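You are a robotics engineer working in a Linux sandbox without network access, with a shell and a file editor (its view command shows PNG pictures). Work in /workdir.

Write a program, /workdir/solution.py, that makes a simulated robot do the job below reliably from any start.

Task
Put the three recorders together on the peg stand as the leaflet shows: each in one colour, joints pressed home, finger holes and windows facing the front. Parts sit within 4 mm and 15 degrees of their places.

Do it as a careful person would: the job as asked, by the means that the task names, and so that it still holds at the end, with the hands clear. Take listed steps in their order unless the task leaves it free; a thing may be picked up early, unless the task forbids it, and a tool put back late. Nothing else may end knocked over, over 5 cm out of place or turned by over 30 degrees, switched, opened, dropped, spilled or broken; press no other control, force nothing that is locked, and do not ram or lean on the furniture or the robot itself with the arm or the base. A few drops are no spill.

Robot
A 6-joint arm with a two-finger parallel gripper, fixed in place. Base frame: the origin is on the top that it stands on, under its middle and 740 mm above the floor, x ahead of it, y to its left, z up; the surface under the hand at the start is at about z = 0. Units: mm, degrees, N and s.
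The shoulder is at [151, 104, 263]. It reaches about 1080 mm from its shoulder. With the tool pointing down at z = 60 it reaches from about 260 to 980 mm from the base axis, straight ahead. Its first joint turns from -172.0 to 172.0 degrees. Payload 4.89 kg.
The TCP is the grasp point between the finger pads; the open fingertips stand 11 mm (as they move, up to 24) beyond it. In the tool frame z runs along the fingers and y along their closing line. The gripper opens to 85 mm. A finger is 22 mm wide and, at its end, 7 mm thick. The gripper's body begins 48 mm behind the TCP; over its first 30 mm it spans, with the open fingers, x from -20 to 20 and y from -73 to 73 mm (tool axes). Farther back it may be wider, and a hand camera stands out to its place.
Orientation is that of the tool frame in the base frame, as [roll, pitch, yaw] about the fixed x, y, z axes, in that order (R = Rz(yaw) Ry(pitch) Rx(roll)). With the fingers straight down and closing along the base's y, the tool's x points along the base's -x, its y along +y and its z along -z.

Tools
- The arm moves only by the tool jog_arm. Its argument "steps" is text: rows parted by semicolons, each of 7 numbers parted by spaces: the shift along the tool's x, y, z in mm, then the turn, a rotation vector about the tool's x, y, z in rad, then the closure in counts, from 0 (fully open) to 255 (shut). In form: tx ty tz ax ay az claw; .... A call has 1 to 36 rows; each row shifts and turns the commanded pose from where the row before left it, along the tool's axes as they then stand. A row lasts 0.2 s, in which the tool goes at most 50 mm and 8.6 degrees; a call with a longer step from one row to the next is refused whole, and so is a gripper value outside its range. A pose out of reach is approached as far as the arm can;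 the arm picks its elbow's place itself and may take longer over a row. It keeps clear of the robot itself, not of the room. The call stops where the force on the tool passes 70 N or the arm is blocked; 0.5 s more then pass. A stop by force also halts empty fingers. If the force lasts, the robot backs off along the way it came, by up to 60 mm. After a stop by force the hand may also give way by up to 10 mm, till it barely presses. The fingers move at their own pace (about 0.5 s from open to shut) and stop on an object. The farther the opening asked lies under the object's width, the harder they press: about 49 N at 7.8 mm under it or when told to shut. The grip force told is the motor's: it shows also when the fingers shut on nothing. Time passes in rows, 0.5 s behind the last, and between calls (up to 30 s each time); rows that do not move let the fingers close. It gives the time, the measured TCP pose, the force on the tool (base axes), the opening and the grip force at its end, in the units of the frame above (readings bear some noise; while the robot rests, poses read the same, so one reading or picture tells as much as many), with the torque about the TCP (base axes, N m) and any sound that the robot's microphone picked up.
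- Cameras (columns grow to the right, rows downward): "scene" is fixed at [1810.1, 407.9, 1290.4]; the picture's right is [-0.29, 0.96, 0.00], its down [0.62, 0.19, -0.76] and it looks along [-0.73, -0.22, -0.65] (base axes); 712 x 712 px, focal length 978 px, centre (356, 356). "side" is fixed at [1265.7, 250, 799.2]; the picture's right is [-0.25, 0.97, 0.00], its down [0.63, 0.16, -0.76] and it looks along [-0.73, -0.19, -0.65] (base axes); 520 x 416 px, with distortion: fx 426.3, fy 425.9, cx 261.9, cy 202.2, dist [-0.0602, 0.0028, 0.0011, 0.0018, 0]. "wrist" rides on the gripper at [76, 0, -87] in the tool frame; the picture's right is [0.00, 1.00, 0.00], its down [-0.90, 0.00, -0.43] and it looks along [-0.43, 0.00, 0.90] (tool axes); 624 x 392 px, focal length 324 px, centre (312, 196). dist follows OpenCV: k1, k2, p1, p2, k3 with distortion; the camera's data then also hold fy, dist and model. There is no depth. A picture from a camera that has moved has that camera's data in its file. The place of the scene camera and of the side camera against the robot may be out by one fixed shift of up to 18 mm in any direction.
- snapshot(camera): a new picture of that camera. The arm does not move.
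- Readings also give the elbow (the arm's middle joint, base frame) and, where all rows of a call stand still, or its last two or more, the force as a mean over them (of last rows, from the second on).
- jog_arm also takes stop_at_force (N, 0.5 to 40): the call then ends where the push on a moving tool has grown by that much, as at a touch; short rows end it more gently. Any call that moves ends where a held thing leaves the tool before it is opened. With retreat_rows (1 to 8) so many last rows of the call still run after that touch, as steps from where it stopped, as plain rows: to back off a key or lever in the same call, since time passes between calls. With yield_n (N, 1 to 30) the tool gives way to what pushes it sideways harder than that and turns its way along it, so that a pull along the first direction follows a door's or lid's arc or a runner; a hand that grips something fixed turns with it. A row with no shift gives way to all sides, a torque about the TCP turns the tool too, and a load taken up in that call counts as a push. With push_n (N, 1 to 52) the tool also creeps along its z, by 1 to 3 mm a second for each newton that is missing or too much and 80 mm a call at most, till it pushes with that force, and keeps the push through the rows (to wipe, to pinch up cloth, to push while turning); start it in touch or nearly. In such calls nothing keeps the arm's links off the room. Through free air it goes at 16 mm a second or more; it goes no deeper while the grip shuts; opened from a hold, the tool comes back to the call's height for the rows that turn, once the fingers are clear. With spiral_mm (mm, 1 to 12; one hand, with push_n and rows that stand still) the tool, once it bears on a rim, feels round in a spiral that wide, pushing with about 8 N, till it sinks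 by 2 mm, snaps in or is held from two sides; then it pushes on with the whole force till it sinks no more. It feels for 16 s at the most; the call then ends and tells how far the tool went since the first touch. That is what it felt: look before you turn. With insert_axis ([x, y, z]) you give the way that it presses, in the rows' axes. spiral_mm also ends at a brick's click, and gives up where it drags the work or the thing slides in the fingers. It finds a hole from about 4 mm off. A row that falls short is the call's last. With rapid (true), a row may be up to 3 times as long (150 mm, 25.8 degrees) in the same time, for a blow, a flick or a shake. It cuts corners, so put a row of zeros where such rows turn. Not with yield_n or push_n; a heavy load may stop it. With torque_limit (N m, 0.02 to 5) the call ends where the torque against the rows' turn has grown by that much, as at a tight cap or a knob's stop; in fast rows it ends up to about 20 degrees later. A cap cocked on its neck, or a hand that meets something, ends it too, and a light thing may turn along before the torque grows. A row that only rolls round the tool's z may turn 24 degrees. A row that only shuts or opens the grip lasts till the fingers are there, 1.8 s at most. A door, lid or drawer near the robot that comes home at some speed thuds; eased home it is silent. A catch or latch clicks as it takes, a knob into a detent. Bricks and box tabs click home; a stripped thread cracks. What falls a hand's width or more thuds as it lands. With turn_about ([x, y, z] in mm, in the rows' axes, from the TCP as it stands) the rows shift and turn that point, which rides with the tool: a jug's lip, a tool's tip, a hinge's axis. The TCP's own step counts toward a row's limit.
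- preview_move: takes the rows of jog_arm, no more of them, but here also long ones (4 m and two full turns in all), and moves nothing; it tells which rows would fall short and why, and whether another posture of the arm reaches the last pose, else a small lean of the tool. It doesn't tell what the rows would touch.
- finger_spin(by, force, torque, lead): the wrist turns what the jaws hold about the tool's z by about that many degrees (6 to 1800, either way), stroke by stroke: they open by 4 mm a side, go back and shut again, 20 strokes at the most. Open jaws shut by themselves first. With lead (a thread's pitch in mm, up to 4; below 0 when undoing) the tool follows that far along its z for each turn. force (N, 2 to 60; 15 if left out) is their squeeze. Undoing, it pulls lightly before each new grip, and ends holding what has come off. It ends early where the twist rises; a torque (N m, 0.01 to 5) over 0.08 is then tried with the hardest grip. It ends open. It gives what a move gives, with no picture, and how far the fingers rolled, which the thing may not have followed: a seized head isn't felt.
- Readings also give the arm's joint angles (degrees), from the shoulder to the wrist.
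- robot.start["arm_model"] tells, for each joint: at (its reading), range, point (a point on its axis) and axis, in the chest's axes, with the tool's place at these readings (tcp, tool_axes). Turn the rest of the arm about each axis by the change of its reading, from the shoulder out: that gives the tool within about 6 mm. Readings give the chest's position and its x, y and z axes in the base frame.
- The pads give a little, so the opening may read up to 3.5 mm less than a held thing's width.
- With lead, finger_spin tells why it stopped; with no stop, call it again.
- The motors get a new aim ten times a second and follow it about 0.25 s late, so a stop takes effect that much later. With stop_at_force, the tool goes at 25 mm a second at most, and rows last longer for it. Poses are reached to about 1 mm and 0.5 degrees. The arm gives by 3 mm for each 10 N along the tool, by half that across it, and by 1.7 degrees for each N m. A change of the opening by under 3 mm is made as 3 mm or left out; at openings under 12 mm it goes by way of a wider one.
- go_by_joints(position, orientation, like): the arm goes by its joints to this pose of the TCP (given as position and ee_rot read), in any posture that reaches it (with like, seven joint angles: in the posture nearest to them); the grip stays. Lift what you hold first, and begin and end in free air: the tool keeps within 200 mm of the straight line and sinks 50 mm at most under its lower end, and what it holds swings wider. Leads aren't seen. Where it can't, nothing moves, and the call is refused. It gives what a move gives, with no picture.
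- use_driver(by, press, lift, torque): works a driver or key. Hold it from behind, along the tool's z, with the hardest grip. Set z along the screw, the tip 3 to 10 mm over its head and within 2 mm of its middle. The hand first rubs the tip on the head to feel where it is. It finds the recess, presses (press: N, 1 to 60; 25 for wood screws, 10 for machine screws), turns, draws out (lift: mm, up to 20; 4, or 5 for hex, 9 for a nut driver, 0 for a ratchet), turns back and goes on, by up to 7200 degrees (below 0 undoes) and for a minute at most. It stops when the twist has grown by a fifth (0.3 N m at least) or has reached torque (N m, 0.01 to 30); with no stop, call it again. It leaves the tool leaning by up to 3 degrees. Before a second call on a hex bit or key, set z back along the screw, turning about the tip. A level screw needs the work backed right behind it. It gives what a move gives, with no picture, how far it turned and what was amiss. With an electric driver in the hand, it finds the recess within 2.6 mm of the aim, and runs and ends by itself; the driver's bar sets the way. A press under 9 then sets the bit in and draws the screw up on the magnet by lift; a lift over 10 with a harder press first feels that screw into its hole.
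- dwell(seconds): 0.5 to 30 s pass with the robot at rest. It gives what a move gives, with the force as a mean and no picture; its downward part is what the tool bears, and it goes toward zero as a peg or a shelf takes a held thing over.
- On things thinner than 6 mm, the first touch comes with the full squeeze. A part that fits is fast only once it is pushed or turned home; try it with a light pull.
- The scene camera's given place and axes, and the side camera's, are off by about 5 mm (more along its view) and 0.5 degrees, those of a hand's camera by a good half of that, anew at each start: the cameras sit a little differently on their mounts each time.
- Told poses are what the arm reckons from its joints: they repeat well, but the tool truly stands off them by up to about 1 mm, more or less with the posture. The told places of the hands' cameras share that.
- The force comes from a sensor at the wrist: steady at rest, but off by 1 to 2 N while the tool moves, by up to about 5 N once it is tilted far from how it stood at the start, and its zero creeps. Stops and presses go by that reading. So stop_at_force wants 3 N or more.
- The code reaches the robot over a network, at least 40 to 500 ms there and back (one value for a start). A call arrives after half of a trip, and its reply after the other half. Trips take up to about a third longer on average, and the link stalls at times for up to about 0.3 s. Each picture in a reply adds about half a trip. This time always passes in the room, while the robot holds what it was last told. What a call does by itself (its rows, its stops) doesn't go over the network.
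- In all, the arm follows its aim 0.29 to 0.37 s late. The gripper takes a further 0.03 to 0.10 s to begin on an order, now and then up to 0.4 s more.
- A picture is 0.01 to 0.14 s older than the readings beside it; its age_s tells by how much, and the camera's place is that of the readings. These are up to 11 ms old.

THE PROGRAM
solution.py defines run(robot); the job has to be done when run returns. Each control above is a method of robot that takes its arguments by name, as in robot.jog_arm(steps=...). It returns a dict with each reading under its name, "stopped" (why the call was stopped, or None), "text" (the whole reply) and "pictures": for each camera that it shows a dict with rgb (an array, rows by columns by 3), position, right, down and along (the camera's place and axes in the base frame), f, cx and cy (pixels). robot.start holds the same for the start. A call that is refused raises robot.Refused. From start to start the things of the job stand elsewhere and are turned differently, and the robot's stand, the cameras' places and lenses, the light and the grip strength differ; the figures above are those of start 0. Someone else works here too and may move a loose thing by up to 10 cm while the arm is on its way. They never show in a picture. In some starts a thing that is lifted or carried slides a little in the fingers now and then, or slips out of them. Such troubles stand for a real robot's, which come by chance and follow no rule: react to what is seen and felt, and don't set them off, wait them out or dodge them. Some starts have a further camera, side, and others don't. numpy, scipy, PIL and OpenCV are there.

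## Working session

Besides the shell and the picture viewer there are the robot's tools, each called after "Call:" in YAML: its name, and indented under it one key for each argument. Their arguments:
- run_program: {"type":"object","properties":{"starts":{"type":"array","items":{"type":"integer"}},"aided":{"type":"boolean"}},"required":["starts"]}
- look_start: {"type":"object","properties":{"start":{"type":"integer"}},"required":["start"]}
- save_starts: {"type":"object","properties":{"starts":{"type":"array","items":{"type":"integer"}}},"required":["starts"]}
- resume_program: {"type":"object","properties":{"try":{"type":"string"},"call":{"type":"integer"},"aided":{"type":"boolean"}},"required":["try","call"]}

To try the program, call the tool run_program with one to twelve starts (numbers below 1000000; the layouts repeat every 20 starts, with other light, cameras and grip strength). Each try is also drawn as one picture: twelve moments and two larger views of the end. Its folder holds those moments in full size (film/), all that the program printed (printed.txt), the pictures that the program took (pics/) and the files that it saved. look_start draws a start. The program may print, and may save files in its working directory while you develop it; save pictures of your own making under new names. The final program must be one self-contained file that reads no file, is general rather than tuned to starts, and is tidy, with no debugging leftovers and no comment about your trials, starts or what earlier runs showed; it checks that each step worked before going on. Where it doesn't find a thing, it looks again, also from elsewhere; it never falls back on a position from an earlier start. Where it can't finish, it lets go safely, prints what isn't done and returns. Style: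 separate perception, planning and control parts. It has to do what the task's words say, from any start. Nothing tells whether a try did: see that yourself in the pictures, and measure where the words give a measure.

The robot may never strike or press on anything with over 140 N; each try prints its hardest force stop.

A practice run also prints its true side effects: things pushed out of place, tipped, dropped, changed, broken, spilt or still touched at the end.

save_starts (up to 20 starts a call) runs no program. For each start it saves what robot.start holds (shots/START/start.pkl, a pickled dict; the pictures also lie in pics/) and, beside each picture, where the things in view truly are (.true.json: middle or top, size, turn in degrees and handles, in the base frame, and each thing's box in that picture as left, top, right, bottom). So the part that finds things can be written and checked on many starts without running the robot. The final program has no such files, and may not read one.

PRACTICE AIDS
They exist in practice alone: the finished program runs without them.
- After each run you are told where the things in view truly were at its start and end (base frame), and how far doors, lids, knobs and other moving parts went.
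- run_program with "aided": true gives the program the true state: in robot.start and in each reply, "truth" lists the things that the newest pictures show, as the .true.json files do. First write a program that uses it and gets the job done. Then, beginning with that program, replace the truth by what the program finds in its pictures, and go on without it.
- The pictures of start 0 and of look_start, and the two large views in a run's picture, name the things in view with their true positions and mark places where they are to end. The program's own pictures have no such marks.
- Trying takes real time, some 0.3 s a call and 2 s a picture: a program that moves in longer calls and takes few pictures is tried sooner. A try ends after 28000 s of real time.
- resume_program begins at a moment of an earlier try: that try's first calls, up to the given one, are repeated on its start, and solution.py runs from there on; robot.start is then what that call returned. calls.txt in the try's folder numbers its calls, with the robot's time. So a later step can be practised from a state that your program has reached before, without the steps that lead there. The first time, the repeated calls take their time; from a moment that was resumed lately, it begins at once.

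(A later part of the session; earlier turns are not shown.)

```bash
cd /workdir; cat dev/src/10_geometry.py dev/src/20_models.py dev/src/30_view.py dev/src/32_stand.py
```

```text
"""Assemble three recorders on their peg stand: feet first, then middles, then heads.

Parts of this file: geometry and models, perception, planning, control, and the job itself.
Lengths are in mm, angles in degrees, forces in N. A pose is a 4 x 4 matrix in the base frame.
"""
import contextlib
import functools
import itertools
import math
from dataclasses import dataclass

import cv2
import numpy as np
from scipy import ndimage
from scipy.optimize import least_squares
from scipy.spatial.distance import cdist
from scipy.spatial.transform import Rotation

# ======================================================================================
# Geometry
# ======================================================================================

UP = np.array([0.0, 0.0, 1.0])


def unit(v):
    v = np.asarray(v, float)
    return v / np.maximum(np.linalg.norm(v, axis=-1, keepdims=True), 1e-9)


def wrap(angle):
    return (angle + 180.0) % 360.0 - 180.0


def heading(v):
    return math.degrees(math.atan2(v[1], v[0]))


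def level(azimuth):
    """The level unit vector with this heading."""
    return np.array([math.cos(math.radians(azimuth)), math.sin(math.radians(azimuth)), 0.0])


def angle_between(a, b):
    return math.degrees(math.acos(float(np.clip(unit(a) @ unit(b), -1.0, 1.0))))


def rotation(vector):
    """Rotation matrix of a rotation vector in degrees."""
    return cv2.Rodrigues(np.radians(np.asarray(vector, float)))[0]


def turn_between(a, b):
    """Rotation vector in degrees, in the axes of pose a, that leads to pose b."""
    return Rotation.from_matrix(a[:3, :3].T @ b[:3, :3]).as_rotvec(degrees=True)


def make_pose(position=(0.0, 0.0, 0.0), axes=None):
    pose = np.eye(4)
    pose[:3, 3] = position
    if axes is not None:
        pose[:3, :3] = axes
    return pose


def axes_from(z, x_hint):
    z = unit(z)
    x = unit(x_hint - (x_hint @ z) * z)
    return np.column_stack([x, np.cross(z, x), z])


def invert(pose):
    return make_pose(-pose[:3, :3].T @ pose[:3, 3], pose[:3, :3].T)


def apply(pose, points):
    return np.asarray(points, float) @ pose[:3, :3].T + pose[:3, 3]


def shifted(pose, offset):
    return make_pose(pose[:3, 3] + offset, pose[:3, :3])


def spun(pose, angle):
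    """The pose turned about its own z."""
    return pose @ make_pose(axes=rotation(angle * UP))


def blend(a, b, share):
    return make_pose(a[:3, 3] + share * (b[:3, 3] - a[:3, 3]),
                     a[:3, :3] @ rotation(share * turn_between(a, b)))


def separation(a, b):
    """Distance and angle between two poses."""
    return np.linalg.norm(a[:3, 3] - b[:3, 3]), np.linalg.norm(turn_between(a, b))


def line(a, b, step, turn=7.5):
    """Poses from a (left out) to b, at most step and turn apart."""
    distance, angle = separation(a, b)
    count = max(1, math.ceil(distance / step), math.ceil(angle / turn))
    return [blend(a, b, (i + 1) / count) for i in range(count)]


def box_corners(low, high):
    return np.array(list(itertools.product(*zip(low, high))), float)


def hand_down(azimuth, lean=0.0):
    """Tool axes with the camera's side at this azimuth; lean tips the fingers away from it."""
    return axes_from(-UP, level(azimuth)) @ rotation([0.0, -lean, 0.0])


# ======================================================================================
# Models of the things and of the hand
# ======================================================================================

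COLOURS = ("red", "ivory", "blue")

# The stand's frame lies on the table under its middle, with x toward the front.
STAND_SIZE = np.array([110.0, 290.0, 23.0])
PEG_PITCH, PEG_X, PEG_TOP, PEG_RADIUS = 95.0, -8.0, 98.0, 3.5
DOT_X, DOT_RADIUS = 24.0, 8.4
BOARD_SIZE = np.array([190.0, 125.0, 12.0])
BOARD_PINS = [(x, y) for x in (-70.0, 0.0, 70.0) for y in (-37.5, 37.5)]
PIN_TOP, PIN_RADIUS = 42.0, 3.0
# The leaflet is a card that leans back. Its frame lies in the middle of its lower edge.
LEAFLET_WIDTH, LEAFLET_RISE = 420.0, np.array([-152.0, 0.0, 265.0])
WIDE, AJAR = 85.0, 46.0  # openings of the gripper: for looking, and for reaching round a joint
CAMERA = np.array([76.0, 0.0, -87.0])  # the wrist camera's place in the tool's frame
PALM = 48.0      # how far the gripper's body lies behind the TCP
CEILING = 360.0  # nothing on the table is taller


@dataclass(eq=False)
class Shape:
    """A recorder joint: z runs up its bore from the lower end, x points to its front."""

    name: str
    sections: np.ndarray  # rows: z, half depth (x), half width (y), offset to the front
    marks: list           # dark holes and windows: z, angle, half height, half width, is round
    bore: float           # radius of the opening in the top
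    home: float           # height of the lower end over the table, once pressed home
    travel: float         # how far it overlaps what it is pushed onto
    grip: float           # height of the TCP on the joint, when it is held from above
    firm: float           # the push under which it is home even if no snap is heard

    def __post_init__(self):
        self.sections = np.array([s if len(s) == 4 else (s[0], s[1], s[1], 0.0)
                                  for s in self.sections], float)
        self.length = self.sections[-1, 0]
        self.radius = self.sections[:, 2].max()
        around = np.linspace(0.0, 2 * np.pi, 28, endpoint=False)
        z, depth, width, offset = (column[:, None] for column in self.sections.T)
        self.rings = np.stack([offset + depth * np.cos(around), width * np.sin(around),
                               z + 0.0 * around], -1)

    def radius_at(self, z):
        return np.interp(z, self.sections[:, 0], self.sections[:, 2])

    def spine(self, spacing, inset=0.0):
        z = np.linspace(inset, self.length - inset, math.ceil(self.length / spacing) + 1)
        return np.outer(z, UP)

    def balls(self, pose):
        """Rows of x, y, z and radius that together fill the joint at this pose."""
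        spine = self.spine(7.0, inset=6.0)
        return np.column_stack([apply(pose, spine), self.radius_at(spine[:, 2])])


FOOT = Shape("foot",
             [(0, 15.1), (3, 15.1), (8, 13.3), (15, 11.0), (35, 11.2), (41, 13.9), (57, 14.0),
              (62, 13.0)],
             [(27.0, 14.5, 3.1, 3.1, True), (27.0, -18.5, 2.2, 2.2, True)],
             bore=8.8, home=23.0, travel=75.0, grip=54.0, firm=20.0)
MIDDLE = Shape("middle",
               [(0, 7.8), (14.9, 8.2), (15, 10.8), (150, 12.0), (150.1, 9.8), (168, 9.5)],
               [(z, 0.0, 3.0, 3.0, True) for z in (49.5, 68.6, 88.5, 108.5, 127.6)]
               + [(31.0, 15.0, 2.1, 2.1, True), (31.0, -15.0, 1.7, 1.7, True),
                  (139.5, 180.0, 2.7, 2.7, True)],
               bore=5.8, home=70.0, travel=15.0, grip=122.0, firm=55.0)
HEAD = Shape("head",
             [(0, 14.2), (4, 15.6), (19, 15.6), (27, 13.1), (84, 12.5), (90, 15.3), (96, 15.2),
              (99, 13.4, 13.6, 0.2), (110, 7.8, 11.7, 4.5), (120, 4.6, 9.7, 6.0),
              (128, 2.7, 8.0, 6.5)],
             [(78.4, 0.0, 3.6, 5.0, False)],
             bore=0.0, home=220.0, travel=18.0, grip=82.0, firm=55.0)
SHAPES = (FOOT, MIDDLE, HEAD)


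@dataclass(eq=False)
class Part:
    shape: Shape
    colour: str
    pose: np.ndarray = None       # None while it is not known where the joint is
    last_seen: np.ndarray = None
    evidence: np.ndarray = 0.0    # for the heading of its front, summed over pictures
    front_known: bool = False
    mounted: bool = False         # it has been put on its seat
    felt_home: bool = False       # the hand felt it go all the way in

    def __str__(self):
        return f"{self.colour} {self.shape.name} joint"

    @property
    def middle(self):
        return apply(self.pose, 0.5 * self.shape.length * UP)

    @property
    def upright(self):
        return self.pose[2, 2] > 0.9

    def lose(self):
        if self.pose is not None:
            self.last_seen = self.middle
        self.pose, self.evidence, self.front_known, self.mounted = None, 0.0, False, False


@dataclass
class Hold:
    """A joint between the fingers, with its pose in the tool's frame."""

    part: Part
    offset: np.ndarray
    fits_seat: bool = False  # it was chosen for taking the joint to the stand

    @property
    def rise(self):
        """How far the tool has to go up for the fingers to be clear of the joint."""
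        if not self.part.upright:
            return 45.0
        return self.part.shape.length - invert(self.offset)[2, 3] + 35.0

    def tool_for(self, pose):
        """The pose of the tool that has the joint at this pose."""
        return pose @ invert(self.offset)


def centred(offset):
    """A joint's pose in the tool's frame once the pads have drawn it into their middle."""
    flat = np.array([1.0, 0.0, 1.0])
    return make_pose(flat * offset[:3, 3], axes_from(flat * offset[:3, 2], offset[:3, 0]))


def slab(size):
    """The lower and the upper rim of a flat box that lies on the table."""
    rim = np.array([(1, 1), (1, -1), (-1, -1), (-1, 1)]) * size[:2] / 2
    return np.array([[(x, y, z) for x, y in rim] for z in (0.0, size[2])])


def leaflet_points(rows, columns):
    """A grid of points on the leaflet, from its lower edge to its upper one."""
    across = np.linspace(-0.5, 0.5, columns)[:, None] * [0.0, LEAFLET_WIDTH, 0.0]
    return np.linspace(0.0, 1.0, rows)[:, None, None] * LEAFLET_RISE + across


def finger_tip(gap):
    """How far the fingertips stand beyond the TCP at this opening."""
    return math.sqrt(57.15 ** 2 - (gap / 2 - 5.4) ** 2) - 32.7


@functools.lru_cache(maxsize=32)
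def hand_boxes(gap):
    """Boxes (low and high corner, tool axes) round the hand; the first four are the fingers."""
    g, tip = gap / 2, finger_tip(gap)
    paired = [(11.0, g, g + 7.5, tip - 6, tip),
              (12.5, g, g + 12.5, tip - 42, tip - 6),
              (15.0, g - 2, g + 24, tip - 50, tip - 37),
              (15.0, g - 2, min(g + 37, 74), tip - 62, tip - 42),
              (20.0, 0.0, min(g + 48, 74), -66.0, -PALM),
              (20.0, 0.0, 72.0, -108.0, -62.0)]
    boxes = []
    for half, inner, outer, back, front in paired:
        boxes.append([(-half, inner, back), (half, outer, front)])
        boxes.append([(-half, -outer, back), (half, -inner, front)])
    boxes += [[(-38, -16, -215), (38, 16, -95)], [(-16, -38, -215), (16, 38, -95)],
              [(-29, -29, -215), (29, 29, -95)], [(-50, -19, -124), (-25, 19, -82)],
              [(30, -12, -132), (75, 12, -102)], [(66, -22, -118), (99, 22, -85)]]
    return np.array(boxes, float)


@functools.lru_cache(maxsize=32)
def hand_corners(gap):
    return np.vstack([box_corners(low, high) for low, high in hand_boxes(gap)])


# ======================================================================================
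# Perception
# ======================================================================================


def ramp(value, zero, one):
    return np.clip((value - zero) / (one - zero), 0.0, 1.0)


def sample(image, pixels, outside=0.0):
    """Bilinear samples of an image at an array of (column, row) places."""
    flat = np.asarray(pixels, np.float32).reshape(-1, 2)
    padded = np.zeros((-(-max(len(flat), 1) // 256) * 256, 2), np.float32)
    padded[:len(flat)] = flat
    values = cv2.remap(image, padded.reshape(-1, 256, 2), None, cv2.INTER_LINEAR,
                       borderMode=cv2.BORDER_CONSTANT, borderValue=(outside,) * 4)
    values = values.reshape((-1,) + image.shape[2:])[:len(flat)]
    return values.reshape(np.shape(pixels)[:-1] + image.shape[2:])


def fill_hull(mask, pixels, value=1):
    hull = cv2.convexHull(np.round(np.clip(pixels, -4000, 4000) * 8).astype(np.int32))
    cv2.fillConvexPoly(mask, hull, value, shift=3)


def chroma(rgb):
    """Log ratios red to green and green to blue, and the brightness."""
    logs = np.log(np.asarray(rgb, np.float32) + 4.0)
    return logs[..., 0] - logs[..., 1], logs[..., 1] - logs[..., 2], np.max(rgb, -1)


def colour_maps(rgb):
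    """For each colour, how well each pixel suits it (0 to 1). Ivory also lets pale wood pass."""
    a, b, light = chroma(cv2.GaussianBlur(rgb.astype(np.float32), (0, 0), 0.7))
    return {
        "red": ramp(a - 0.6 * np.abs(b), 0.37, 0.58) * ramp(light, 15, 35),
        "blue": ramp(-a - b, 0.18, 0.45) * ramp(-a, 0.02, 0.16) * ramp(-b, -0.05, 0.08)
        * ramp(light, 15, 35),
        "ivory": ramp(np.abs(a - 0.5 * b), 0.17, 0.1) * ramp(b, -0.12, -0.04) * ramp(b, 0.7, 0.55)
        * ramp(light, 40, 65),
        "brown": ramp(a - 0.6 * b, 0.02, 0.08) * ramp(a - 0.6 * b, 0.75, 0.55) * ramp(b, 0.0, 0.08)
        * ramp(light, 160, 125),
        "paper": ramp(b - np.percentile(b, 80), -0.1, -0.17) * ramp(np.abs(a - 0.08), 0.3, 0.2)
        * ramp(light, 55, 80),
    }


class Mount:
    """How the wrist camera sits off its told place: a shift and a turn, in its own axes."""

    def __init__(self):
        self.error = np.zeros(6)
        self.correction = np.eye(4)

    def set_error(self, error):
        self.error = np.array(error)
        self.correction = make_pose(error[:3], rotation(error[3:]))


class View:
    """One picture of the wrist camera, with the pose and opening of the hand that took it."""

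    def __init__(self, picture, mount, tool, gap):
        self.rgb = picture["rgb"]
        self.mount, self.tool, self.gap = mount, tool, gap
        self.told = make_pose(picture["position"], np.column_stack(
            [picture["right"], picture["down"], picture["along"]]))
        self.focal = float(picture["f"])
        self.centre = np.array([picture["cx"], picture["cy"]]) - 0.5
        self.open = np.zeros(self.rgb.shape[:2], np.uint8)
        self.open[2:-2, 2:-2] = 1
        for low, high in hand_boxes(gap)[:8]:
            grow = np.array([3.0, 2.5, 3.0])
            fill_hull(self.open, self.project(apply(tool, box_corners(low - grow, high + grow))), 0)
        self.tint = colour_maps(self.rgb)
        self.dots = 0  # how many of the stand's dots it shows

    @property
    def pose(self):
        return self.told @ self.mount.correction

    @property
    def position(self):
        return self.pose[:3, 3]

    def project(self, points):
        pose = self.pose
        local = (np.asarray(points) - pose[:3, 3]) @ pose[:3, :3]
        return self.centre + self.focal * local[..., :2] / np.maximum(local[..., 2:], 5.0)

    def on_level(self, pixels, height):
        """Where the rays through these pixels meet a level plane."""
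        pose = self.pose
        rays = ((np.asarray(pixels) - self.centre) / self.focal) @ pose[:3, :2].T + pose[:3, 2]
        return pose[:3, 3] + rays * (height - pose[2, 3]) / np.minimum(rays[..., 2:], -0.05)

    def shows(self, points):
        """Which of the points are in the picture and not behind the fingers."""
        return sample(self.open, self.project(points)) > 0


# ---- The stand, by its three coloured dots ----


def dot_place(colour):
    return np.array([DOT_X, PEG_PITCH * (COLOURS.index(colour) - 1), STAND_SIZE[2]])


def stand_pose(values):
    return make_pose([values[0], values[1], 0.0], rotation(values[2] * UP))


def measure_dot(view, guess):
    """Colour and centre (pixels) of a round dot on a dark ground near this point, or None."""
    x, y = np.meshgrid(*[np.arange(-13.0, 13.1, 0.5)] * 2)
    offsets, radius = np.stack([x, y, 0.0 * x], -1), np.hypot(x, y)
    core, ring = radius < DOT_RADIUS - 2.5, (radius > DOT_RADIUS + 2.5) & (radius < 13.0)
    centre = guess
    for _ in range(3):
        if not view.shows(centre + offsets[ring]).all():
            return None
        patch = sample(view.rgb, view.project(centre + offsets)).astype(float)
        paint, ground = np.median(patch[core], 0), np.median(patch[ring], 0)
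        if paint.max() < ground.max() + 30.0:
            return None
        share = ramp((patch - ground) @ (paint - ground) / np.sum((paint - ground) ** 2), 0.3, 0.7)
        share *= radius < 13.0
        centre = centre + np.tensordot(share, offsets, 2) / share.sum()
    size = math.sqrt(share.sum() * 0.25 / math.pi)
    if abs(size - DOT_RADIUS) > 1.0 or np.abs(share - (radius < size)).sum() > 0.14 * share.sum():
        return None
    a, b, _ = chroma(paint)
    if chroma(ground)[0] > 0.2:
        return None
    return "red" if a > 0.35 else "blue" if a + b < -0.3 else "ivory", view.project(centre)


def find_dots(view):
    """All dots of the stand's kind that the picture shows: (colour, pixel) pairs."""
    light, dots = view.rgb.max(2), []
    for threshold in (70, 100, 135, 175):
        _, _, stats, centres = cv2.connectedComponentsWithStats((light > threshold) * view.open)
        places = view.on_level(centres[1:], STAND_SIZE[2])
        rays = places - view.position
        expected = (math.pi * (DOT_RADIUS * view.focal) ** 2 * np.abs(rays[:, 2])
                    / np.abs(rays @ view.pose[:3, 2]) ** 3)
        for i in np.flatnonzero(np.abs(np.log(stats[1:, cv2.CC_STAT_AREA] / expected)) < 0.45):
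            if expected[i] > 20 and all(np.hypot(*(centres[i + 1] - p)) > 4 for _, p in dots):
                dot = measure_dot(view, places[i])
                if dot:
                    dots.append(dot)
    return dots


def dots_of(stand, view, dots, tolerance):
    """Those of the dots that lie where a stand with this pose has them."""
    return [(colour, pixel) for colour, pixel in dots if np.linalg.norm(
        view.on_level(pixel, STAND_SIZE[2]) - apply(stand, dot_place(colour))) < tolerance]


def stand_from_dots(view, dots):
    """The stand's pose if at least two of its dots are rightly spaced, else None."""
    best, most = None, 0
    for (first, p), (second, q) in itertools.permutations(dots, 2):
        span = dot_place(second)[1] - dot_place(first)[1]
        a, b = view.on_level(np.array([p, q]), STAND_SIZE[2])
        if span > 0 and abs(np.linalg.norm(b - a) / span - 1.0) < 0.04:
            axes = rotation((heading(b - a) - 90.0) * UP)
            stand = make_pose((a + b - axes @ (dot_place(first) + dot_place(second))) / 2, axes)
            count = len(dots_of(stand, view, dots, 6.0))
            if count > most:
                best, most = stand, count
    return best


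class StandTracker:
    """Follows the stand, and calibrates the wrist camera from all the sightings of its dots."""

    def __init__(self, mount):
        self.mount = mount
        self.stays = []  # for each place where the stand has stood: its values and sightings
        self.rumours = []  # poses far from the known one, and from where each was seen
        self.pose = None

    def update(self, view):
        """Take in a picture; tells how many of the stand's dots it shows."""
        found = find_dots(view)
        settled = sum(len(sightings) for _, sightings in self.stays) >= 5
        dots = [] if self.pose is None else dots_of(self.pose, view, found, 2.5 if settled else 16.0)
        seen = stand_from_dots(view, found)
        if (seen is not None and len(dots_of(seen, view, found, 6.0)) > len(dots)
                and self._believe(seen, view)):
            dots = dots_of(seen, view, found, 6.0)
            self.stays.append((np.array([*seen[:2, 3], heading(seen[:3, 0])]), []))
        if dots:
            self.stays[-1][1].append((view.told, np.array([dot_place(c) for c, _ in dots]),
                                      np.array([(p - view.centre) / view.focal for _, p in dots])))
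            self._adjust()
        return len(dots)

    def _believe(self, seen, view):
        """The leaflet shows dots too, so a far jump counts only when seen from two places."""
        if self.pose is None or np.all(np.less(separation(seen, self.pose), (130.0, 45.0))):
            return True
        agreed = any(separation(seen, pose)[0] < 16.0 and np.linalg.norm(view.position - eye) > 60.0
                     for pose, eye in self.rumours)
        self.rumours.append((seen, view.position))
        if agreed:
            self.stays, self.rumours = [stay for stay in self.stays if len(stay[1]) > 1], []
        return agreed

    def _adjust(self):
        def misfit(values):
            correction = make_pose(values[:3], rotation(values[3:6]))
            errors = [values[:7] / [3.0, 3.0, 3.0, 0.4, 0.4, 0.4, 0.6]]
            for (_, sightings), place in zip(self.stays, values[7:].reshape(-1, 3)):
                stand = shifted(stand_pose(place), values[6] * UP)
                for told, points, rays in sightings:
                    local = apply(invert(told @ correction) @ stand, points)
                    errors.append((local[:, :2] - rays * local[:, 2:]).ravel() / 0.35)
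            return np.concatenate(errors)

        first = np.concatenate([self.mount.error, [0.0]] + [values for values, _ in self.stays])
        best = least_squares(misfit, first, loss="soft_l1", f_scale=2.0, max_nfev=12).x
        self.mount.set_error(best[:6])
        for (values, _), place in zip(self.stays, best[7:].reshape(-1, 3)):
            values[:] = place
        self.pose = stand_pose(self.stays[-1][0])
```

```bash
cd /workdir; cat dev/src/34_fit.py dev/src/36_detect.py
```

```text
# ---- Poses of things, by fitting their outlines ----

# How far a fit may leave its first guess: shifts and turns along the axes of a given frame.
STANDING = np.array([20.0, 20.0, 0.4, 0.3, 0.3, 40.0])
LYING = np.array([2.0, 20.0, 20.0, 15.0, 3.0, 40.0])
SEATED = np.array([3.0, 3.0, 6.0, 1.0, 1.0, 10.0])
UNMOVED = np.array([0.08, 0.15, 0.08, 0.03, 0.03, 0.1])
SLIPPED = np.array([0.3, 0.15, 4.0, 0.03, 6.0, 0.1])


def outline(rings, pose, view, count):
    """Points of a model on its outline in a picture, and the outline's outward normals."""
    flat = view.project(apply(pose, rings)).astype(np.float32)
    starts, ends, hulls = [], [], []
    for i in range(len(rings) - 1):
        corners = cv2.convexHull(flat[i:i + 2].reshape(-1, 2), returnPoints=False).ravel()
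        starts.append(corners + i * rings.shape[1])
        ends.append(np.concatenate([starts[-1][1:], starts[-1][:1]]))
        hulls.append(len(corners))
    starts, ends = np.concatenate(starts), np.concatenate(ends)
    flat, points = flat.reshape(-1, 2), rings.reshape(-1, 3)
    sides = flat[ends] - flat[starts]
    lengths = np.maximum(np.hypot(*sides.T), 1e-6)
    normals = sides[:, ::-1] * np.float32([1, -1]) / lengths[:, None]
    run = np.cumsum(lengths)
    marks = np.arange(0.0, run[-1] - 1e-3, max(1.5, 2 * np.ptp(flat, axis=0).sum() / count))
    side = np.searchsorted(run, marks)
    back = ((run[side] - marks) / lengths[side])[:, None]
    places = points[ends[side]] * (1 - back) + points[starts[side]] * back
    pixels = view.project(apply(pose, places)).astype(np.float32)
    beyond = pixels @ normals.T - np.sum(normals * flat[starts], 1)
    outer = np.maximum.reduceat(beyond, np.cumsum([0] + hulls[:-1]), axis=1).min(1) > -0.03
    keep = outer & (sample(view.open, pixels) > 0)
    return places[keep], normals[side][keep].astype(float)


def find_edges(view, colour, pixels, normals, reach, scale):
    """For each outline point: the way along its normal to the likeliest edge, and its weight."""
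    reach = max(2, round(reach * scale))
    steps = np.arange(-reach - 3.0, reach + 3.1, 0.5)
    places = pixels[:, None] + steps[:, None] * normals[:, None]
    shade = 20.0 * np.sqrt(sample(view.rgb, places).astype(np.float32) + 8.0)
    suits = sample(view.tint[colour], places)
    clear = ndimage.minimum_filter1d(sample(view.open, places), 7, axis=1)
    change = np.linalg.norm(ndimage.gaussian_filter1d(shade, 1.2, axis=1, order=1), axis=2)
    peak = change >= ndimage.maximum_filter1d(change, 7, axis=1)
    doubt = 0.3 if colour == "ivory" else 0.8
    weight = (peak * clear * change ** 2 / (change ** 2 + 12.0))[:, 6:-6]
    inside = (suits[:, :-12] + suits[:, 2:-10]) / 2
    if scale > 1.2:  # from near, the rim shows gloss rather than the thing's own colour
        deeper = sample(view.tint[colour], places[:, 6:-6] - 2.8 * scale * normals[:, None])
        inside = np.maximum(inside, 0.7 * deeper)
    weight = weight * inside * (1.0 - doubt * np.minimum(suits[:, 10:-2], suits[:, 12:]))
    best = np.argmax(weight * np.exp(-0.8 * (steps[6:-6] / reach) ** 2), 1)
    rows = np.arange(len(pixels))
    before, at, after = (change[rows, best + k] for k in (5, 6, 7))
    fine = 0.25 * (after - before) / np.maximum(2 * at - before - after, 1e-3)
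    return steps[best + 6] + np.clip(fine, -0.25, 0.25), weight[rows, best]


def hidden(points, eye, balls):
    """Which points lie behind one of the balls (rows of x, y, z, radius), seen from the eye."""
    if balls is None or not len(balls):
        return np.zeros(len(points), bool)
    rays, centres = points - eye, balls[:, :3] - eye
    along = unit(rays) @ centres.T
    covered = np.sum(centres ** 2, 1) - along ** 2 < (balls[:, 3] + 1.5) ** 2
    return np.any(covered & (along > 0) & (along < np.linalg.norm(rays, axis=1)[:, None]), 1)


def fit_outline(rings, colour, guess, views, freedom, frame=None, reaches=(8, 4, 2.5, 1.5),
                others=None):
    """The pose near the guess whose outline suits the pictures best, and a score from 0 to 1."""
    if frame is None:
        frame = make_pose(apply(guess, rings.reshape(-1, 3).mean(0) * UP), guess[:3, :3])
    freedom = np.append(freedom, 0.5)  # by so many pixels blur may swell the outline
    model, values, pose, score = invert(frame) @ guess, np.zeros(7), guess, 0.0
    for reach in reaches:
        slopes, gaps, weights = [], [], []
        for view in views:
            camera = view.pose
            depth = (apply(pose, rings[:, 0]) - camera[:3, 3]) @ camera[:3, 2]
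            if depth.min() < 30.0:
                continue
            points, normals = outline(rings, pose, view, 150)
            points = apply(pose, points)
            shown = ~hidden(points, camera[:3, 3], others)
            points, normals = points[shown], normals[shown]
            if len(points) < 15:
                continue
            scale = view.focal / depth.mean()
            gap, weight = find_edges(view, colour, view.project(points), normals, reach, scale)
            local = apply(invert(camera), points)
            pull = np.column_stack([normals, -np.sum(normals * local[:, :2], 1) / local[:, 2]])
            pull = (pull * view.focal / local[:, 2:]) @ camera[:3, :3].T @ frame[:3, :3]
            arm = apply(invert(frame), points) - values[:3]
            noise = math.hypot(0.6, 0.35 * scale)
            swell = np.ones((len(points), 1))
            slopes.append(np.hstack([pull, np.radians(np.cross(arm, pull)), swell]) / noise)
            gaps.append(gap / noise)
            weights.append(weight)
        if not slopes:
            return guess, 0.0
        slope, gap, weight = np.vstack(slopes), np.concatenate(gaps), np.concatenate(weights)
        step = np.zeros(7)
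        for width in np.geomspace(1.5 * reach, max(1.0, reach / 4), 5):
            trust = 0.3 * weight / (1.0 + ((gap - slope @ step) / width) ** 2) ** 2
            step = np.linalg.solve(slope.T @ (slope * trust[:, None]) + np.diag(freedom ** -2.0),
                                   slope.T @ (trust * gap) - values / freedom ** 2)
        values += step
        pose = frame @ make_pose(values[:3], rotation(values[3:6])) @ model
        score = np.mean(ramp(weight, 0.1, 0.4) * ramp(np.abs(gap - slope @ step), 2.6, 1.4))
    return pose, float(score)


FRONT_ANGLES = np.arange(0.0, 360.0, 2.0)


def front_evidence(shape, pose, view, others=None):
    """For each turn about the bore: how dark the joint's marks then look, and how much shows."""
    heights = [mark[0] for mark in shape.marks]
    spare = max(mark[2] for mark in shape.marks) + 6.0
    z = np.arange(min(heights) - spare, max(heights) + spare, 1.0)
    normals = np.array([level(angle) for angle in FRONT_ANGLES])
    radius = shape.radius_at(z)
    surface = apply(pose, radius[:, None, None] * normals + z[:, None, None] * UP)
    rays = view.position - surface
    distance = np.linalg.norm(rays, axis=2)
    facing = np.sum(rays * (normals @ pose[:3, :3].T), 2) / distance
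    square = facing / np.maximum(facing.max(1, keepdims=True), 0.05)
    weight = (ramp(square, 0.45, 0.75) * ramp(facing, 0.15, 0.3) * facing
              * np.minimum(view.focal / distance, 2.0) ** 2 * view.shows(surface))
    weight[weight > 0] *= ~hidden(surface[weight > 0], view.position, others)
    if weight.sum() < 20.0:
        return np.zeros((2, len(FRONT_ANGLES)))
    pattern, near = np.zeros(weight.shape), np.zeros(weight.shape)
    for height, angle, tall, wide, is_round in shape.marks:
        along = np.abs(z - height)[:, None] + 0.0 * FRONT_ANGLES
        across = np.abs(np.radians(wrap(FRONT_ANGLES - angle))) * radius[:, None]
        beyond = (np.hypot(along, across) - wide if is_round
                  else np.maximum(along - tall, across - wide))
        pattern = np.maximum(pattern, ramp(beyond, 0.8, -0.8))
        near = np.maximum(near, beyond < 5.0)
    pixel = distance.mean() / view.focal
    blur = (pixel / max(facing.max(), 0.3), pixel / math.radians(2.0 * radius.mean()))
    pattern = near * ndimage.gaussian_filter(pattern, blur, mode=("constant", "wrap"))

    def slide(image, mask):
        spectrum = np.fft.rfft(image, axis=1) * np.conj(np.fft.rfft(mask, axis=1))
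        return np.fft.irfft(spectrum.sum(0), len(FRONT_ANGLES))

    light = sample(view.rgb, view.project(surface)).max(2).astype(float)
    dark = -np.log(light + 0.4 * np.median(light[weight > 0]) + 1.0)
    dark -= np.sum(weight * dark, 0) / (weight.sum(0) + 1e-6)  # shading and gloss run lengthwise
    area, marked = slide(weight, near) + 1e-3, slide(weight, pattern)
    return np.array([slide(weight * dark, pattern) - slide(weight * dark, near) * marked / area,
                     slide(weight, pattern ** 2) - marked ** 2 / area])


def front_merit(evidence):
    darkness, shown = evidence + np.zeros((2, len(FRONT_ANGLES)))
    return darkness / np.sqrt(np.abs(shown) + 2.0)


def front_promise(evidence):
    """For each side: how well worth a look it is. Sides that showed no marks rank last."""
    _, shown = evidence + np.zeros((2, len(FRONT_ANGLES)))
    hope = np.maximum(front_merit(evidence), 0.0) - 0.25 * np.sqrt(np.abs(shown))
    return ndimage.gaussian_filter1d(hope, 5, mode="wrap")


def read_front(evidence):
    """The turn that puts the marks on dark spots, or None where the evidence leaves it in doubt."""
    merit = front_merit(evidence)
    best = int(np.argmax(merit))
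    rival = merit[np.abs(wrap(FRONT_ANGLES - FRONT_ANGLES[best])) > 22.0].max()
    if merit[best] < 2.0 or rival > 0.75 * merit[best]:
        return None
    before, at, after = merit[best - 1], merit[best], merit[(best + 1) % len(merit)]
    return wrap(FRONT_ANGLES[best] + (after - before) / max(2 * at - before - after, 1e-9))


# ---- Rough places of things, where several pictures agree ----


@dataclass
class Grid:
    """A square of cells on the table; the first index runs along x."""

    centre: np.ndarray
    reach: float
    pitch: float

    def __post_init__(self):
        self.count = round(2 * self.reach / self.pitch) + 1
        self.corner = np.array(self.centre[:2]) - self.reach

    def place(self, cell, height):
        return np.append(self.corner + self.pitch * np.array(cell), height)

    def cells(self, points):
        return (points[..., :2] - self.corner) / self.pitch

    def offsets(self, reach, angle, ahead=0.0):
        """For a filter mask: how far each cell lies from a point, along and across a heading."""
        steps = np.arange(-round(reach / self.pitch), round(reach / self.pitch) + 1) * self.pitch
        return [np.abs(steps[:, None] * way[0] + steps * way[1] - shift)
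                for way, shift in ((level(angle), ahead), (level(angle + 90.0), 0.0))]

    def gather(self, view, image, height):
        """What an image of this view shows at each cell, at this height."""
        camera = invert(view.pose)
        lens = np.array([[view.focal, 0, view.centre[0]], [0, view.focal, view.centre[1]], [0, 0, 1]])
        warp = lens @ np.column_stack([self.pitch * camera[:3, 1], self.pitch * camera[:3, 0],
                                       apply(camera, self.place((0, 0), height))])
        seen = cv2.warpPerspective(image, warp, (self.count, self.count),
                                   flags=cv2.INTER_LINEAR | cv2.WARP_INVERSE_MAP)
        index = np.arange(self.count)
        seen[warp[2, 0] * index + warp[2, 1] * index[:, None] + warp[2, 2] < 30.0] = 0
        return seen


def contrast(image, inner, outer):
    """At each cell: the image's mean under one mask, less its mean under another."""
    return cv2.filter2D(image, -1, inner / inner.sum() - outer / outer.sum())


def peaks(images, count, least):
    """The highest separate peaks of a stack of images, as (which image, cell) pairs."""
    best, which = np.max(images, 0), np.argmax(images, 0)
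    found = map(tuple, np.argwhere((best >= ndimage.maximum_filter(best, 7)) & (best > least)))
    return [(which[cell], cell) for cell in sorted(found, key=lambda cell: -best[cell])[:count]]


def propose_boards(views, grid):
    votes = sum(grid.gather(view, np.dstack([view.tint["brown"] * view.open, view.open]),
                            BOARD_SIZE[2]) for view in views)
    share = votes[..., 0] / (votes[..., 1] + 0.7)
    angles, fits = range(0, 180, 6), []
    for angle in angles:
        along, across = grid.offsets(135.0, angle)
        beyond = np.maximum(along - BOARD_SIZE[0] / 2, across - BOARD_SIZE[1] / 2)
        fits.append(contrast(share, beyond < 0.0, (beyond > 4.0) & (beyond < 20.0)))
    return [make_pose(grid.place(cell, 0.0), rotation(angles[which] * UP))
            for which, cell in peaks(fits, 6, 0.12)]


def propose_leaflets(views, grid):
    rises = np.outer([0.06, 0.2, 0.4, 0.6, 0.8], LEAFLET_RISE)
    shares = []
    for height in rises[:, 2]:
        votes = sum(grid.gather(view, np.dstack([view.tint["paper"] * view.open, view.open]), height)
                    for view in views)
        shares.append(votes[..., 0] / (votes[..., 1] + 0.7))
    angles, fits = range(0, 360, 5), []
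    for angle in angles:
        along, across = grid.offsets(290.0, angle, 40.0)
        before = (along < 20.0) & (across < LEAFLET_WIDTH / 2)
        fit = -cv2.filter2D(shares[0], -1, before / before.sum())
        for share, rise, weight in zip(shares, rises, (0.6, 0.2, 0.2, 0.2, 0.2)):
            along, across = grid.offsets(290.0, angle, rise[0])
            beyond = np.where(along < 10.0, across - LEAFLET_WIDTH / 2, math.inf)
            fit += weight * contrast(share, beyond < 0.0, (beyond > 5.0) & (beyond < 45.0))
        fits.append(fit)
    return [make_pose(grid.place(cell, 0.0), rotation(angles[which] * UP))
            for which, cell in peaks(fits, 2, 0.3)]


def joint_colours(view):
    """Per pixel: how much it looks like a red, an ivory and a blue joint, and whether it is open."""
    smooth = cv2.GaussianBlur(view.rgb.astype(np.float32), (0, 0), 1.0)
    width = 2 * round(24.0 * view.focal / max(view.position[2] - 80.0, 150.0)) + 1
    pallor = cv2.morphologyEx(smooth[..., 2] + 20.0, cv2.MORPH_CLOSE, np.ones((5, 5)))
    around = cv2.morphologyEx(pallor, cv2.MORPH_OPEN, np.ones((width, width)))
    usual = cv2.medianBlur(view.rgb[..., 2], min(3 * width, 255)) + 20.0
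    ivory = view.tint["ivory"] * ramp(pallor / np.maximum(around, usual), 1.08, 1.3)
    stack = np.dstack([view.tint["red"], ivory, view.tint["blue"], np.ones_like(ivory)])
    return (stack * view.open[..., None]).astype(np.float32)


def propose_joints(views, grid, parts):
    """Rough poses of these joints, standing and lying, as (part, pose) pairs."""
    heights = np.array([15.0, 27.0, 43.0, 60.0, 80.0, 100.0, 120.0, 140.0, 160.0, 175.0])
    votes = np.zeros((len(heights), grid.count, grid.count, 4), np.float32)
    for view in views:
        colours = joint_colours(view)
        for layer, height in zip(votes, heights):
            layer += grid.gather(view, colours, height)
    radius = np.hypot(*grid.offsets(35.0, 0.0))
    ways = list(itertools.product((0, 1), range(0, 180, 10)))
    for part in parts:
        own, length = votes[..., COLOURS.index(part.colour)], part.shape.length
        share = own / (votes[..., 3] - 0.45 * (votes[..., :3].sum(-1) - own) + 0.7)
        column = share[heights < length + 8.0].mean(0)
        if length + 30.0 < heights[-1]:
            column -= 0.6 * share[heights > length + 30.0].mean(0)
        for _, cell in peaks([contrast(column, radius < 12.0, np.abs(radius - 30.0) < 5.0)], 5, 0.08):
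            yield part, make_pose(grid.place(cell, 0.0))
        fits = []
        for layer, angle in ways:
            along, across = grid.offsets(length / 2 + 25.0, angle)
            beyond = np.maximum(along - length / 2, across - 12.0)
            fits.append(contrast(share[layer] - 0.5 * share[4], ramp(beyond, 2.5, -2.5),
                                 (beyond > 6.0) & (beyond < 20.0)))
        for which, cell in peaks(fits, 3, 0.12):
            layer, angle = ways[which]
            for bore in (level(angle), -level(angle)):
                yield part, make_pose(grid.place(cell, heights[layer]) - 0.5 * length * bore,
                                      axes_from(bore, UP))


class FreeSpace:
    """The air over the table through which the camera has seen the bare top or a known thing."""

    def __init__(self, centre, views):
        self.grid = Grid(centre, 750.0, 10.0)
        self.heights = np.arange(0.0, CEILING, 20.0)
        self.free = np.zeros((len(self.heights), self.grid.count, self.grid.count), bool)
        self.top_votes = np.zeros((self.grid.count, self.grid.count, 2), np.float32)
        self.room = None
        around = np.array([centre + 175.0 * level(angle) for angle in range(0, 360, 5)])
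        colours = np.vstack([sample(view.rgb, view.project(around))[view.shows(around)]
                             for view in views])
        self.top_colour = np.median(chroma(colours), axis=1)

    def carve(self, view, known):
        """Take in a picture, with the point clouds of the things that have a model of their own."""
        a, b, light = chroma(cv2.GaussianBlur(view.rgb, (0, 0), 1.2))
        top = ((np.abs(a - self.top_colour[0]) < 0.09) & (np.abs(b - self.top_colour[1] - 0.03) < 0.15)
               & (light > 0.35 * self.top_colour[2])) * view.open
        self.top_votes += self.grid.gather(view, np.dstack([top, view.open]), 0.0)
        things = np.zeros_like(top)
        for points in known:
            if np.min((points - view.position) @ view.pose[:3, 2]) > 30.0:
                fill_hull(things, view.project(points))
        plain = cv2.medianBlur(top | cv2.dilate(things, np.ones((9, 9))), 5) * view.open
        inside = cv2.distanceTransform(plain, cv2.DIST_L2, 3)
        for layer, height in zip(self.free, self.heights):
            cell_size = self.grid.pitch * view.focal / max(view.position[2] - height, 30.0)
            layer |= self.grid.gather(view, inside, height) > 0.6 * cell_size
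        self.room = None

    def clearance(self, points):
        """How far each point is from anything that may be there; negative inside of it."""
        if self.room is None:
            solid = np.pad(~(self.free | self.free[0]), ((0, 6), (0, 0), (0, 0)))
            size = (20.0, self.grid.pitch, self.grid.pitch)
            self.room = (ndimage.distance_transform_edt(~solid, size)
                         - ndimage.distance_transform_edt(solid, size))
        cells = np.column_stack([points[:, 2] / 20.0, self.grid.cells(points)])
        return ndimage.map_coordinates(self.room, cells.T, order=1, mode="nearest")

    def bare_places(self, margin):
        """Points with at least this much bare top all round, and how much each of them has."""
        bare = self.top_votes[..., 0] > np.maximum(0.3 * self.top_votes[..., 1], 2.5)
        room = ndimage.distance_transform_edt(bare)[::3, ::3] * self.grid.pitch
        return [(self.grid.place(3 * cell, 0.0), room[tuple(cell)])
                for cell in np.argwhere(room > margin)]
```

```bash
cd /workdir; cat dev/src/38_scene.py dev/src/40_kinematics.py
```

```text
# ---- Everything that is known of the table ----


def gaps_between(first, second):
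    """For two sets of balls: the gap between each pair."""
    return cdist(first[:, :3], second[:, :3]) - first[:, 3:] - second[:, 3]


def post_balls(place, top, radius):
    return np.array([(place[0], place[1], z, radius) for z in np.arange(top - radius, 10.0, -5.0)])


class Scene:
    """The stand, the drying boards, the nine joints and the free space between them."""

    def __init__(self):
        self.mount = Mount()
        self.stand = StandTracker(self.mount)
        self.parts = [Part(shape, colour) for shape in SHAPES for colour in COLOURS]
        self.boards = []
        self.leaflet = None
        self.space = None
        self.views = []  # the pictures since anything last moved

    def missing(self):
        return [part for part in self.parts if part.pose is None]

    def below(self, part):
        """The joints of the same recorder that go under this one."""
        return [other for other in self.parts
                if other.colour == part.colour and other.shape.home < part.shape.home]

    def seat(self, part):
        return self.stand.pose @ make_pose([PEG_X, dot_place(part.colour)[1], part.shape.home])

    def slabs(self):
        stand = [] if self.stand.pose is None else [(self.stand.pose, STAND_SIZE)]
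        return [(board, BOARD_SIZE) for board in self.boards] + stand

    def ground(self, points, margin=0.0):
        """The height of the table, board or stand under each point."""
        height = np.zeros(np.shape(points)[:-1])
        for pose, size in self.slabs():
            over = np.all(np.abs(apply(invert(pose), points)[..., :2]) < size[:2] / 2 + margin, -1)
            height = np.maximum(height, over * size[2])
        return height

    def pins(self):
        return [apply(board, (x, y, 0.0)) for board in self.boards for x, y in BOARD_PINS]

    def joint_balls(self, *left_out):
        return np.vstack([np.zeros((0, 4))] + [part.shape.balls(part.pose) for part in self.parts
                                               if part.pose is not None and part not in left_out])

    def obstacles(self, *left_out):
        """Balls that fill the joints, the boards' pins and the stand's pegs."""
        posts = [post_balls(pin, PIN_TOP, PIN_RADIUS) for pin in self.pins()]
        if self.stand.pose is not None:
            posts += [post_balls(self.seat(part)[:3, 3], PEG_TOP, PEG_RADIUS)
                      for part in self.parts if part.shape is FOOT]
        return np.vstack([self.joint_balls(*left_out)] + posts)

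    def last_obstacles(self, part):
        """The obstacles as they will be once all joints but this one are mounted."""
        return np.vstack([self.obstacles(*self.parts)] + [
            other.shape.balls(self.seat(other)) for other in self.parts if other is not part])

    def clearance(self, balls):
        """How far each ball is from air that has not been seen to be free."""
        if self.space is None:
            return balls[:, 2] - CEILING - balls[:, 3]
        return self.space.clearance(balls[:, :3]) - balls[:, 3]

    def leaflet_gap(self, balls):
        """The least gap between these balls and the leaflet, or the air where it may be."""
        if self.leaflet is None:
            return np.maximum(self.clearance(balls), balls[:, 2] - balls[:, 3] - LEAFLET_RISE[2]).min()
        local = apply(invert(self.leaflet), balls[:, :3])
        nearest = np.outer(ramp(local @ LEAFLET_RISE, 0.0, LEAFLET_RISE @ LEAFLET_RISE), LEAFLET_RISE)
        nearest[:, 1] = np.clip(local[:, 1], -LEAFLET_WIDTH / 2, LEAFLET_WIDTH / 2)
        return np.min(np.linalg.norm(local - nearest, axis=1) - balls[:, 3])

    def take_in(self, view):
        """Note a new picture and follow the stand in it."""
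        before = self.stand.pose
        view.dots = self.stand.update(view)
        if before is not None:
            for part in self.parts:
                if part.mounted:
                    part.pose = self.stand.pose @ invert(before) @ part.pose
        self.views = self.views[-23:] + [view]

    def carve(self, view):
        known = [apply(pose, slab(size).reshape(-1, 3)) for pose, size in self.slabs()]
        known += [apply(part.pose, part.shape.rings.reshape(-1, 3)) for part in self.parts
                  if part.pose is not None]
        known += [pin + box_corners((-3, -3, 0), (3, 3, PIN_TOP)) for pin in self.pins()]
        known += [apply(self.seat(part), box_corners((-4, -4, 0), (4, 4, FOOT.travel)))
                  for part in self.parts if part.shape is FOOT]
        self.space.carve(view, known)

    def views_of(self, point, count):
        """The nearest of the current pictures that show this point."""
        showing = [view for view in self.views if view.shows(point)]
        return sorted(showing, key=lambda view: np.linalg.norm(view.position - point))[:count]

    def find_boards(self, centre, reach):
        """Look for drying boards in the current pictures; a new fit takes an older one's place."""
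        fits = []
        for guess in propose_boards(self.views, Grid(centre, reach, 5.0)):
            views = self.views_of(guess[:3, 3], 6)
            if len(views) >= 2:
                fits.append(fit_outline(slab(BOARD_SIZE), "brown", guess, views, STANDING,
                                        reaches=(12, 6, 3, 2), others=self.joint_balls()))
        found = [pose for pose, score in sorted(fits, key=lambda fit: -fit[1]) if score > 0.3]
        older, self.boards = self.boards, []
        for pose in found + older:
            if all(separation(pose, other)[0] > BOARD_SIZE[0] for other, _ in self.slabs()):
                self.boards.append(pose)

    def find_leaflet(self):
        """Fit the leaflet to the current pictures: first its lower edge, then its place along it."""
        def fit(guess):
            facing = guess[:3, :3] @ np.cross([0.0, 1.0, 0.0], LEAFLET_RISE)
            views = [view for view in self.views
                     if angle_between(view.position - guess[:3, 3], facing) < 80.0]
            return fit_outline(leaflet_points(2, 2), "paper", guess, views, STANDING,
                               reaches=(20, 10, 5, 3), others=self.joint_balls())

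        best = 0.35
        for guess in propose_leaflets(self.views, Grid(self.stand.pose[:3, 3], 600.0, 10.0)):
            rough, _ = fit(guess)
            for aside in (0.0, 35.0, -35.0, 70.0, -70.0):
                pose, score = fit(rough @ make_pose([0.0, aside, 0.0]))
                if score > best:
                    best, self.leaflet = score, pose

    def fit_loose(self, part, guess, views, reaches):
        """Fit a joint that stands or lies on the table, on a board or on the stand."""
        middle = apply(guess, 0.5 * part.shape.length * UP)
        if abs(guess[2, 2]) > 0.9:
            guess = shifted(guess, (self.ground(middle) + part.shape.length / 2 - middle[2]) * UP)
            freedom, frame = STANDING, None
        else:
            freedom, frame = LYING, make_pose(middle, axes_from(guess[:3, 2], UP))
        return fit_outline(part.shape.rings, part.colour, guess, views, freedom, frame, reaches,
                           self.joint_balls(part))

    def _judge(self, part, guess, thorough):
        """The fitted pose near a guess, and a score that is zero for one that cannot be."""
        views = self.views_of(apply(guess, 0.5 * part.shape.length * UP), 7 if thorough else 4)
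        overlap = gaps_between(part.shape.balls(guess), self.joint_balls(part))
        if len(views) < 3 or np.min(overlap, initial=0.0) < -14.0:
            return guess, 0.0
        turns = (0, 90, 180, 270) if thorough and part.shape is HEAD else (0,)
        reaches = (6, 4, 3, 2) if thorough else (8, 4, 2)
        return max((self.fit_loose(part, spun(guess, turn), views, reaches) for turn in turns),
                   key=lambda fit: fit[1])

    def find_joints(self, centres):
        """Look round these places for missing and moved joints; the best fits are settled first."""
        for part in self.parts:
            if (part.pose is not None and not part.mounted
                    and cdist([part.middle[:2]], np.array(centres)[:, :2]).min() < 200.0):
                pose, score = self._judge(part, part.pose, False)
                if score < 0.45 or separation(pose, part.pose)[0] > 4.0:
                    part.lose()
        missing, pins = self.missing(), self.pins()
        guesses = [(part, make_pose(pin)) for part in missing for pin in pins]
        for centre in centres:
            guesses += propose_joints(self.views_of(centre, 10), Grid(centre, 300.0, 5.0), missing)
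        trials = [(part, *self._judge(part, guess, False)) for part, guess in guesses]
        trials = sorted((trial for trial in trials if trial[2] > 0.4), key=lambda t: -t[2])
        for least in (0.85, 0.76, 0.66):
            for i, (part, guess, score) in enumerate(trials):
                if part.pose is None and score > least - 0.25:
                    pose, score = self._judge(part, guess, True)
                    trials[i] = (part, pose, score)
                    if score > least:
                        part.pose = pose
        for part in missing:
            if part.pose is not None:
                views = self.views_of(part.middle, 10)
                part.pose, _ = self.fit_loose(part, part.pose, views[:7], (2, 1.5))
                for view in views if part.upright else ():
                    self.sight(part, view)

    def sight(self, part, view):
        """Where one picture shows a standing joint, or None. Gathers evidence for its front."""
        pose, score = self.fit_loose(part, part.pose, [view], (4, 2, 1.5))
        if score < 0.4 or separation(pose, part.pose)[0] > 4.0:
            return None
        square = make_pose(pose[:3, 3])
        part.evidence = part.evidence + front_evidence(part.shape, square, view,
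                                                       self.joint_balls(part))
        front = read_front(part.evidence)
        if front is not None:
            part.front_known, part.pose = True, spun(make_pose(part.pose[:3, 3]), front)
        return make_pose(pose[:3, 3], part.pose[:3, :3]) if part.front_known else pose

    def sight_lying(self, part, view):
        """Where a new picture and the earlier ones together show a lying joint, or None."""
        earlier = [other for other in self.views_of(part.middle, 5) if other is not view]
        pose, _ = self.fit_loose(part, part.pose, [view] + earlier, (3, 2, 1.5))
        _, score = fit_outline(part.shape.rings, part.colour, pose, [view], 3.0 * UNMOVED,
                               reaches=(2, 1.5), others=self.joint_balls(part))
        return pose if score > 0.35 else None

    def sight_mounted(self, part, view):
        """Where one picture shows a joint on the stand, or None; and its turn off the front."""
        others = self.joint_balls(part)
        pose, score = fit_outline(part.shape.rings, part.colour, self.seat(part), [view], SEATED,
                                  reaches=(4, 2, 1.5), others=others)
        square = make_pose(pose[:3, 3], self.stand.pose[:3, :3])
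        turn = read_front(front_evidence(part.shape, square, view, others))
        return (pose, turn) if score > 0.4 else (None, None)

    def sight_held(self, hold, view):
        """Correct how the joint sits in the fingers, if the picture shows that it has moved."""
        part, pose = hold.part, view.tool @ hold.offset
        bore = pose[:3, 2]
        frame = make_pose(view.tool[:3, 3], axes_from(bore, np.cross(view.tool[:3, 1], bore)))
        best = 0.35
        for freedom, reaches in ((UNMOVED, (2, 1)), (SLIPPED, (4, 2, 1)), (SLIPPED, (10, 5, 2, 1))):
            fitted, score = fit_outline(part.shape.rings, part.colour, pose, [view], freedom, frame,
                                        reaches)
            if score > best + 0.2:
                best, hold.offset = score, invert(view.tool) @ fitted


# ======================================================================================
# Planning
# ======================================================================================


class Kinematics:
    """Closed-form kinematics of the arm in its elbow-up posture, from the robot's own model."""

    MOVING = [0, 1, 3, 4, 5, 6]

    def __init__(self, start):
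        model = start["arm_model"]
        point = np.array(model["point"], float)[self.MOVING]
        axis = np.array(model["axis"], float)[self.MOVING]
        tcp = np.array(model["tcp"], float)
        self.shoulder = point[0] + start["chest position"]
        self.upper = np.linalg.norm(np.cross(point[2] - point[1], axis[1]))
        self.fore = np.linalg.norm(np.cross(point[3] - point[2], axis[1]))
        self.side = (point[4] - point[0]) @ axis[1]
        self.wrist = abs((point[5] - point[4]) @ axis[4])
        self.tool = (tcp - point[4]) @ axis[5]
        limits = np.array(model["range"], float)[self.MOVING]
        self.low = np.maximum(limits[:, 0], [-109, -95, 8, -65, 18, -180])
        self.high = np.minimum(limits[:, 1], [60, 115, 158, 235, 162, 180])

    def joints(self, pose, spare=8.0):
        """Joint angles that reach the pose with this much to spare at the limits, or None."""
        z = pose[:3, 2]
        hub = pose[:3, 3] - self.tool * z - self.shoulder
        radius = math.hypot(hub[0], hub[1])
        if radius < self.side + 40.0:
            return None
        pan = heading(hub) - math.degrees(math.asin(self.side / radius))
        out, across = level(pan), level(pan + 90.0)
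        link = unit(np.cross(z, across))
        a, b = (hub - self.wrist * link) @ out, hub[2] - self.wrist * link[2]
        cosine = (a * a + b * b - self.upper ** 2 - self.fore ** 2) / (2 * self.upper * self.fore)
        if abs(cosine) > 1.0:
            return None
        elbow = math.acos(cosine)
        lift = math.atan2(a, b) - math.atan2(self.fore * math.sin(elbow),
                                             self.upper + self.fore * cosine)
        pitch = math.degrees(lift + elbow - math.atan2(-link[2], link @ out))
        roll = math.degrees(math.atan2(link @ pose[:3, 1], -link @ pose[:3, 0]))
        joints = np.array([pan, math.degrees(lift), math.degrees(elbow), wrap(pitch - 100) + 100,
                           angle_between(z, across), roll])
        off_post = joints[1] - 0.75 * pan + 49.0  # the elbow swings back toward the robot's post
        return joints if min(*(joints - self.low), *(self.high - joints), off_post) > spare else None

    def chain(self, joints):
        """The tool's pose, and the places of elbow, forearm's end and both wrist joints."""
        lift, elbow, pitch, swing = np.radians(joints[1:5])
        out, across = level(joints[0]), level(joints[0] + 90.0)
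        knee = self.shoulder + self.upper * (math.sin(lift) * out + math.cos(lift) * UP)
        end = knee + self.fore * (math.sin(lift + elbow) * out + math.cos(lift + elbow) * UP)
        link = math.cos(lift + elbow - pitch) * out - math.sin(lift + elbow - pitch) * UP
        hub = end + self.side * across + self.wrist * link
        z = math.cos(swing) * across - math.sin(swing) * np.cross(link, across)
        pose = spun(make_pose(hub + self.tool * z, axes_from(z, -link)), joints[5])
        return pose, np.array([knee, end, end + self.side * across, hub])

    def link_balls(self, joints):
        """Balls that fill the arm from the middle of its upper link to its wrist."""
        tool, (knee, end, bend, hub) = self.chain(joints)
        beside = bend - end
        links = [((self.shoulder + knee) / 2 + beside, knee + beside, 0.0, 60.0),
                 (knee, end, 0.0, 50.0), (end, bend, 15.0, 58.0), (bend, hub, 10.0, 52.0),
                 (hub, hub + 50.0 * tool[:3, 2], 10.0, 50.0)]
        return np.array([(*centre, radius) for first, last, overhang, radius in links
                         for centre in np.linspace(first - overhang * unit(last - first), last,
                                                   2 + int(np.linalg.norm(last - first) / 40))])

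    def bearing(self, point):
        return heading(point - self.shoulder)

    def around(self, azimuth, radius, height):
        """A point in cylinder coordinates about the arm's first joint."""
        return np.append(self.shoulder[:2], height) + radius * level(azimuth)

    def within_reach(self, pose):
        """The pose, leant outward and drawn inward as far as the arm needs, or None."""
        out = level(self.bearing(pose[:3, 3]))
        for amount in range(0, 25, 3):
            tried = make_pose(pose[:3, 3] - 4.0 * amount * out,
                              rotation(amount * np.cross(out, UP)) @ pose[:3, :3])
            if self.joints(tried) is not None:
                return tried
        return None

    def sweep(self, first, last):
        """Poses on the straight way in joint space between two sets of joint angles."""
        change = np.abs(last - first)
        count = max(1, math.ceil(max(change[:3].sum() / 3.0, change[3:].max() / 6.0)))
        return [self.chain(first + (last - first) * (i + 1) / count)[0] for i in range(count)]
```

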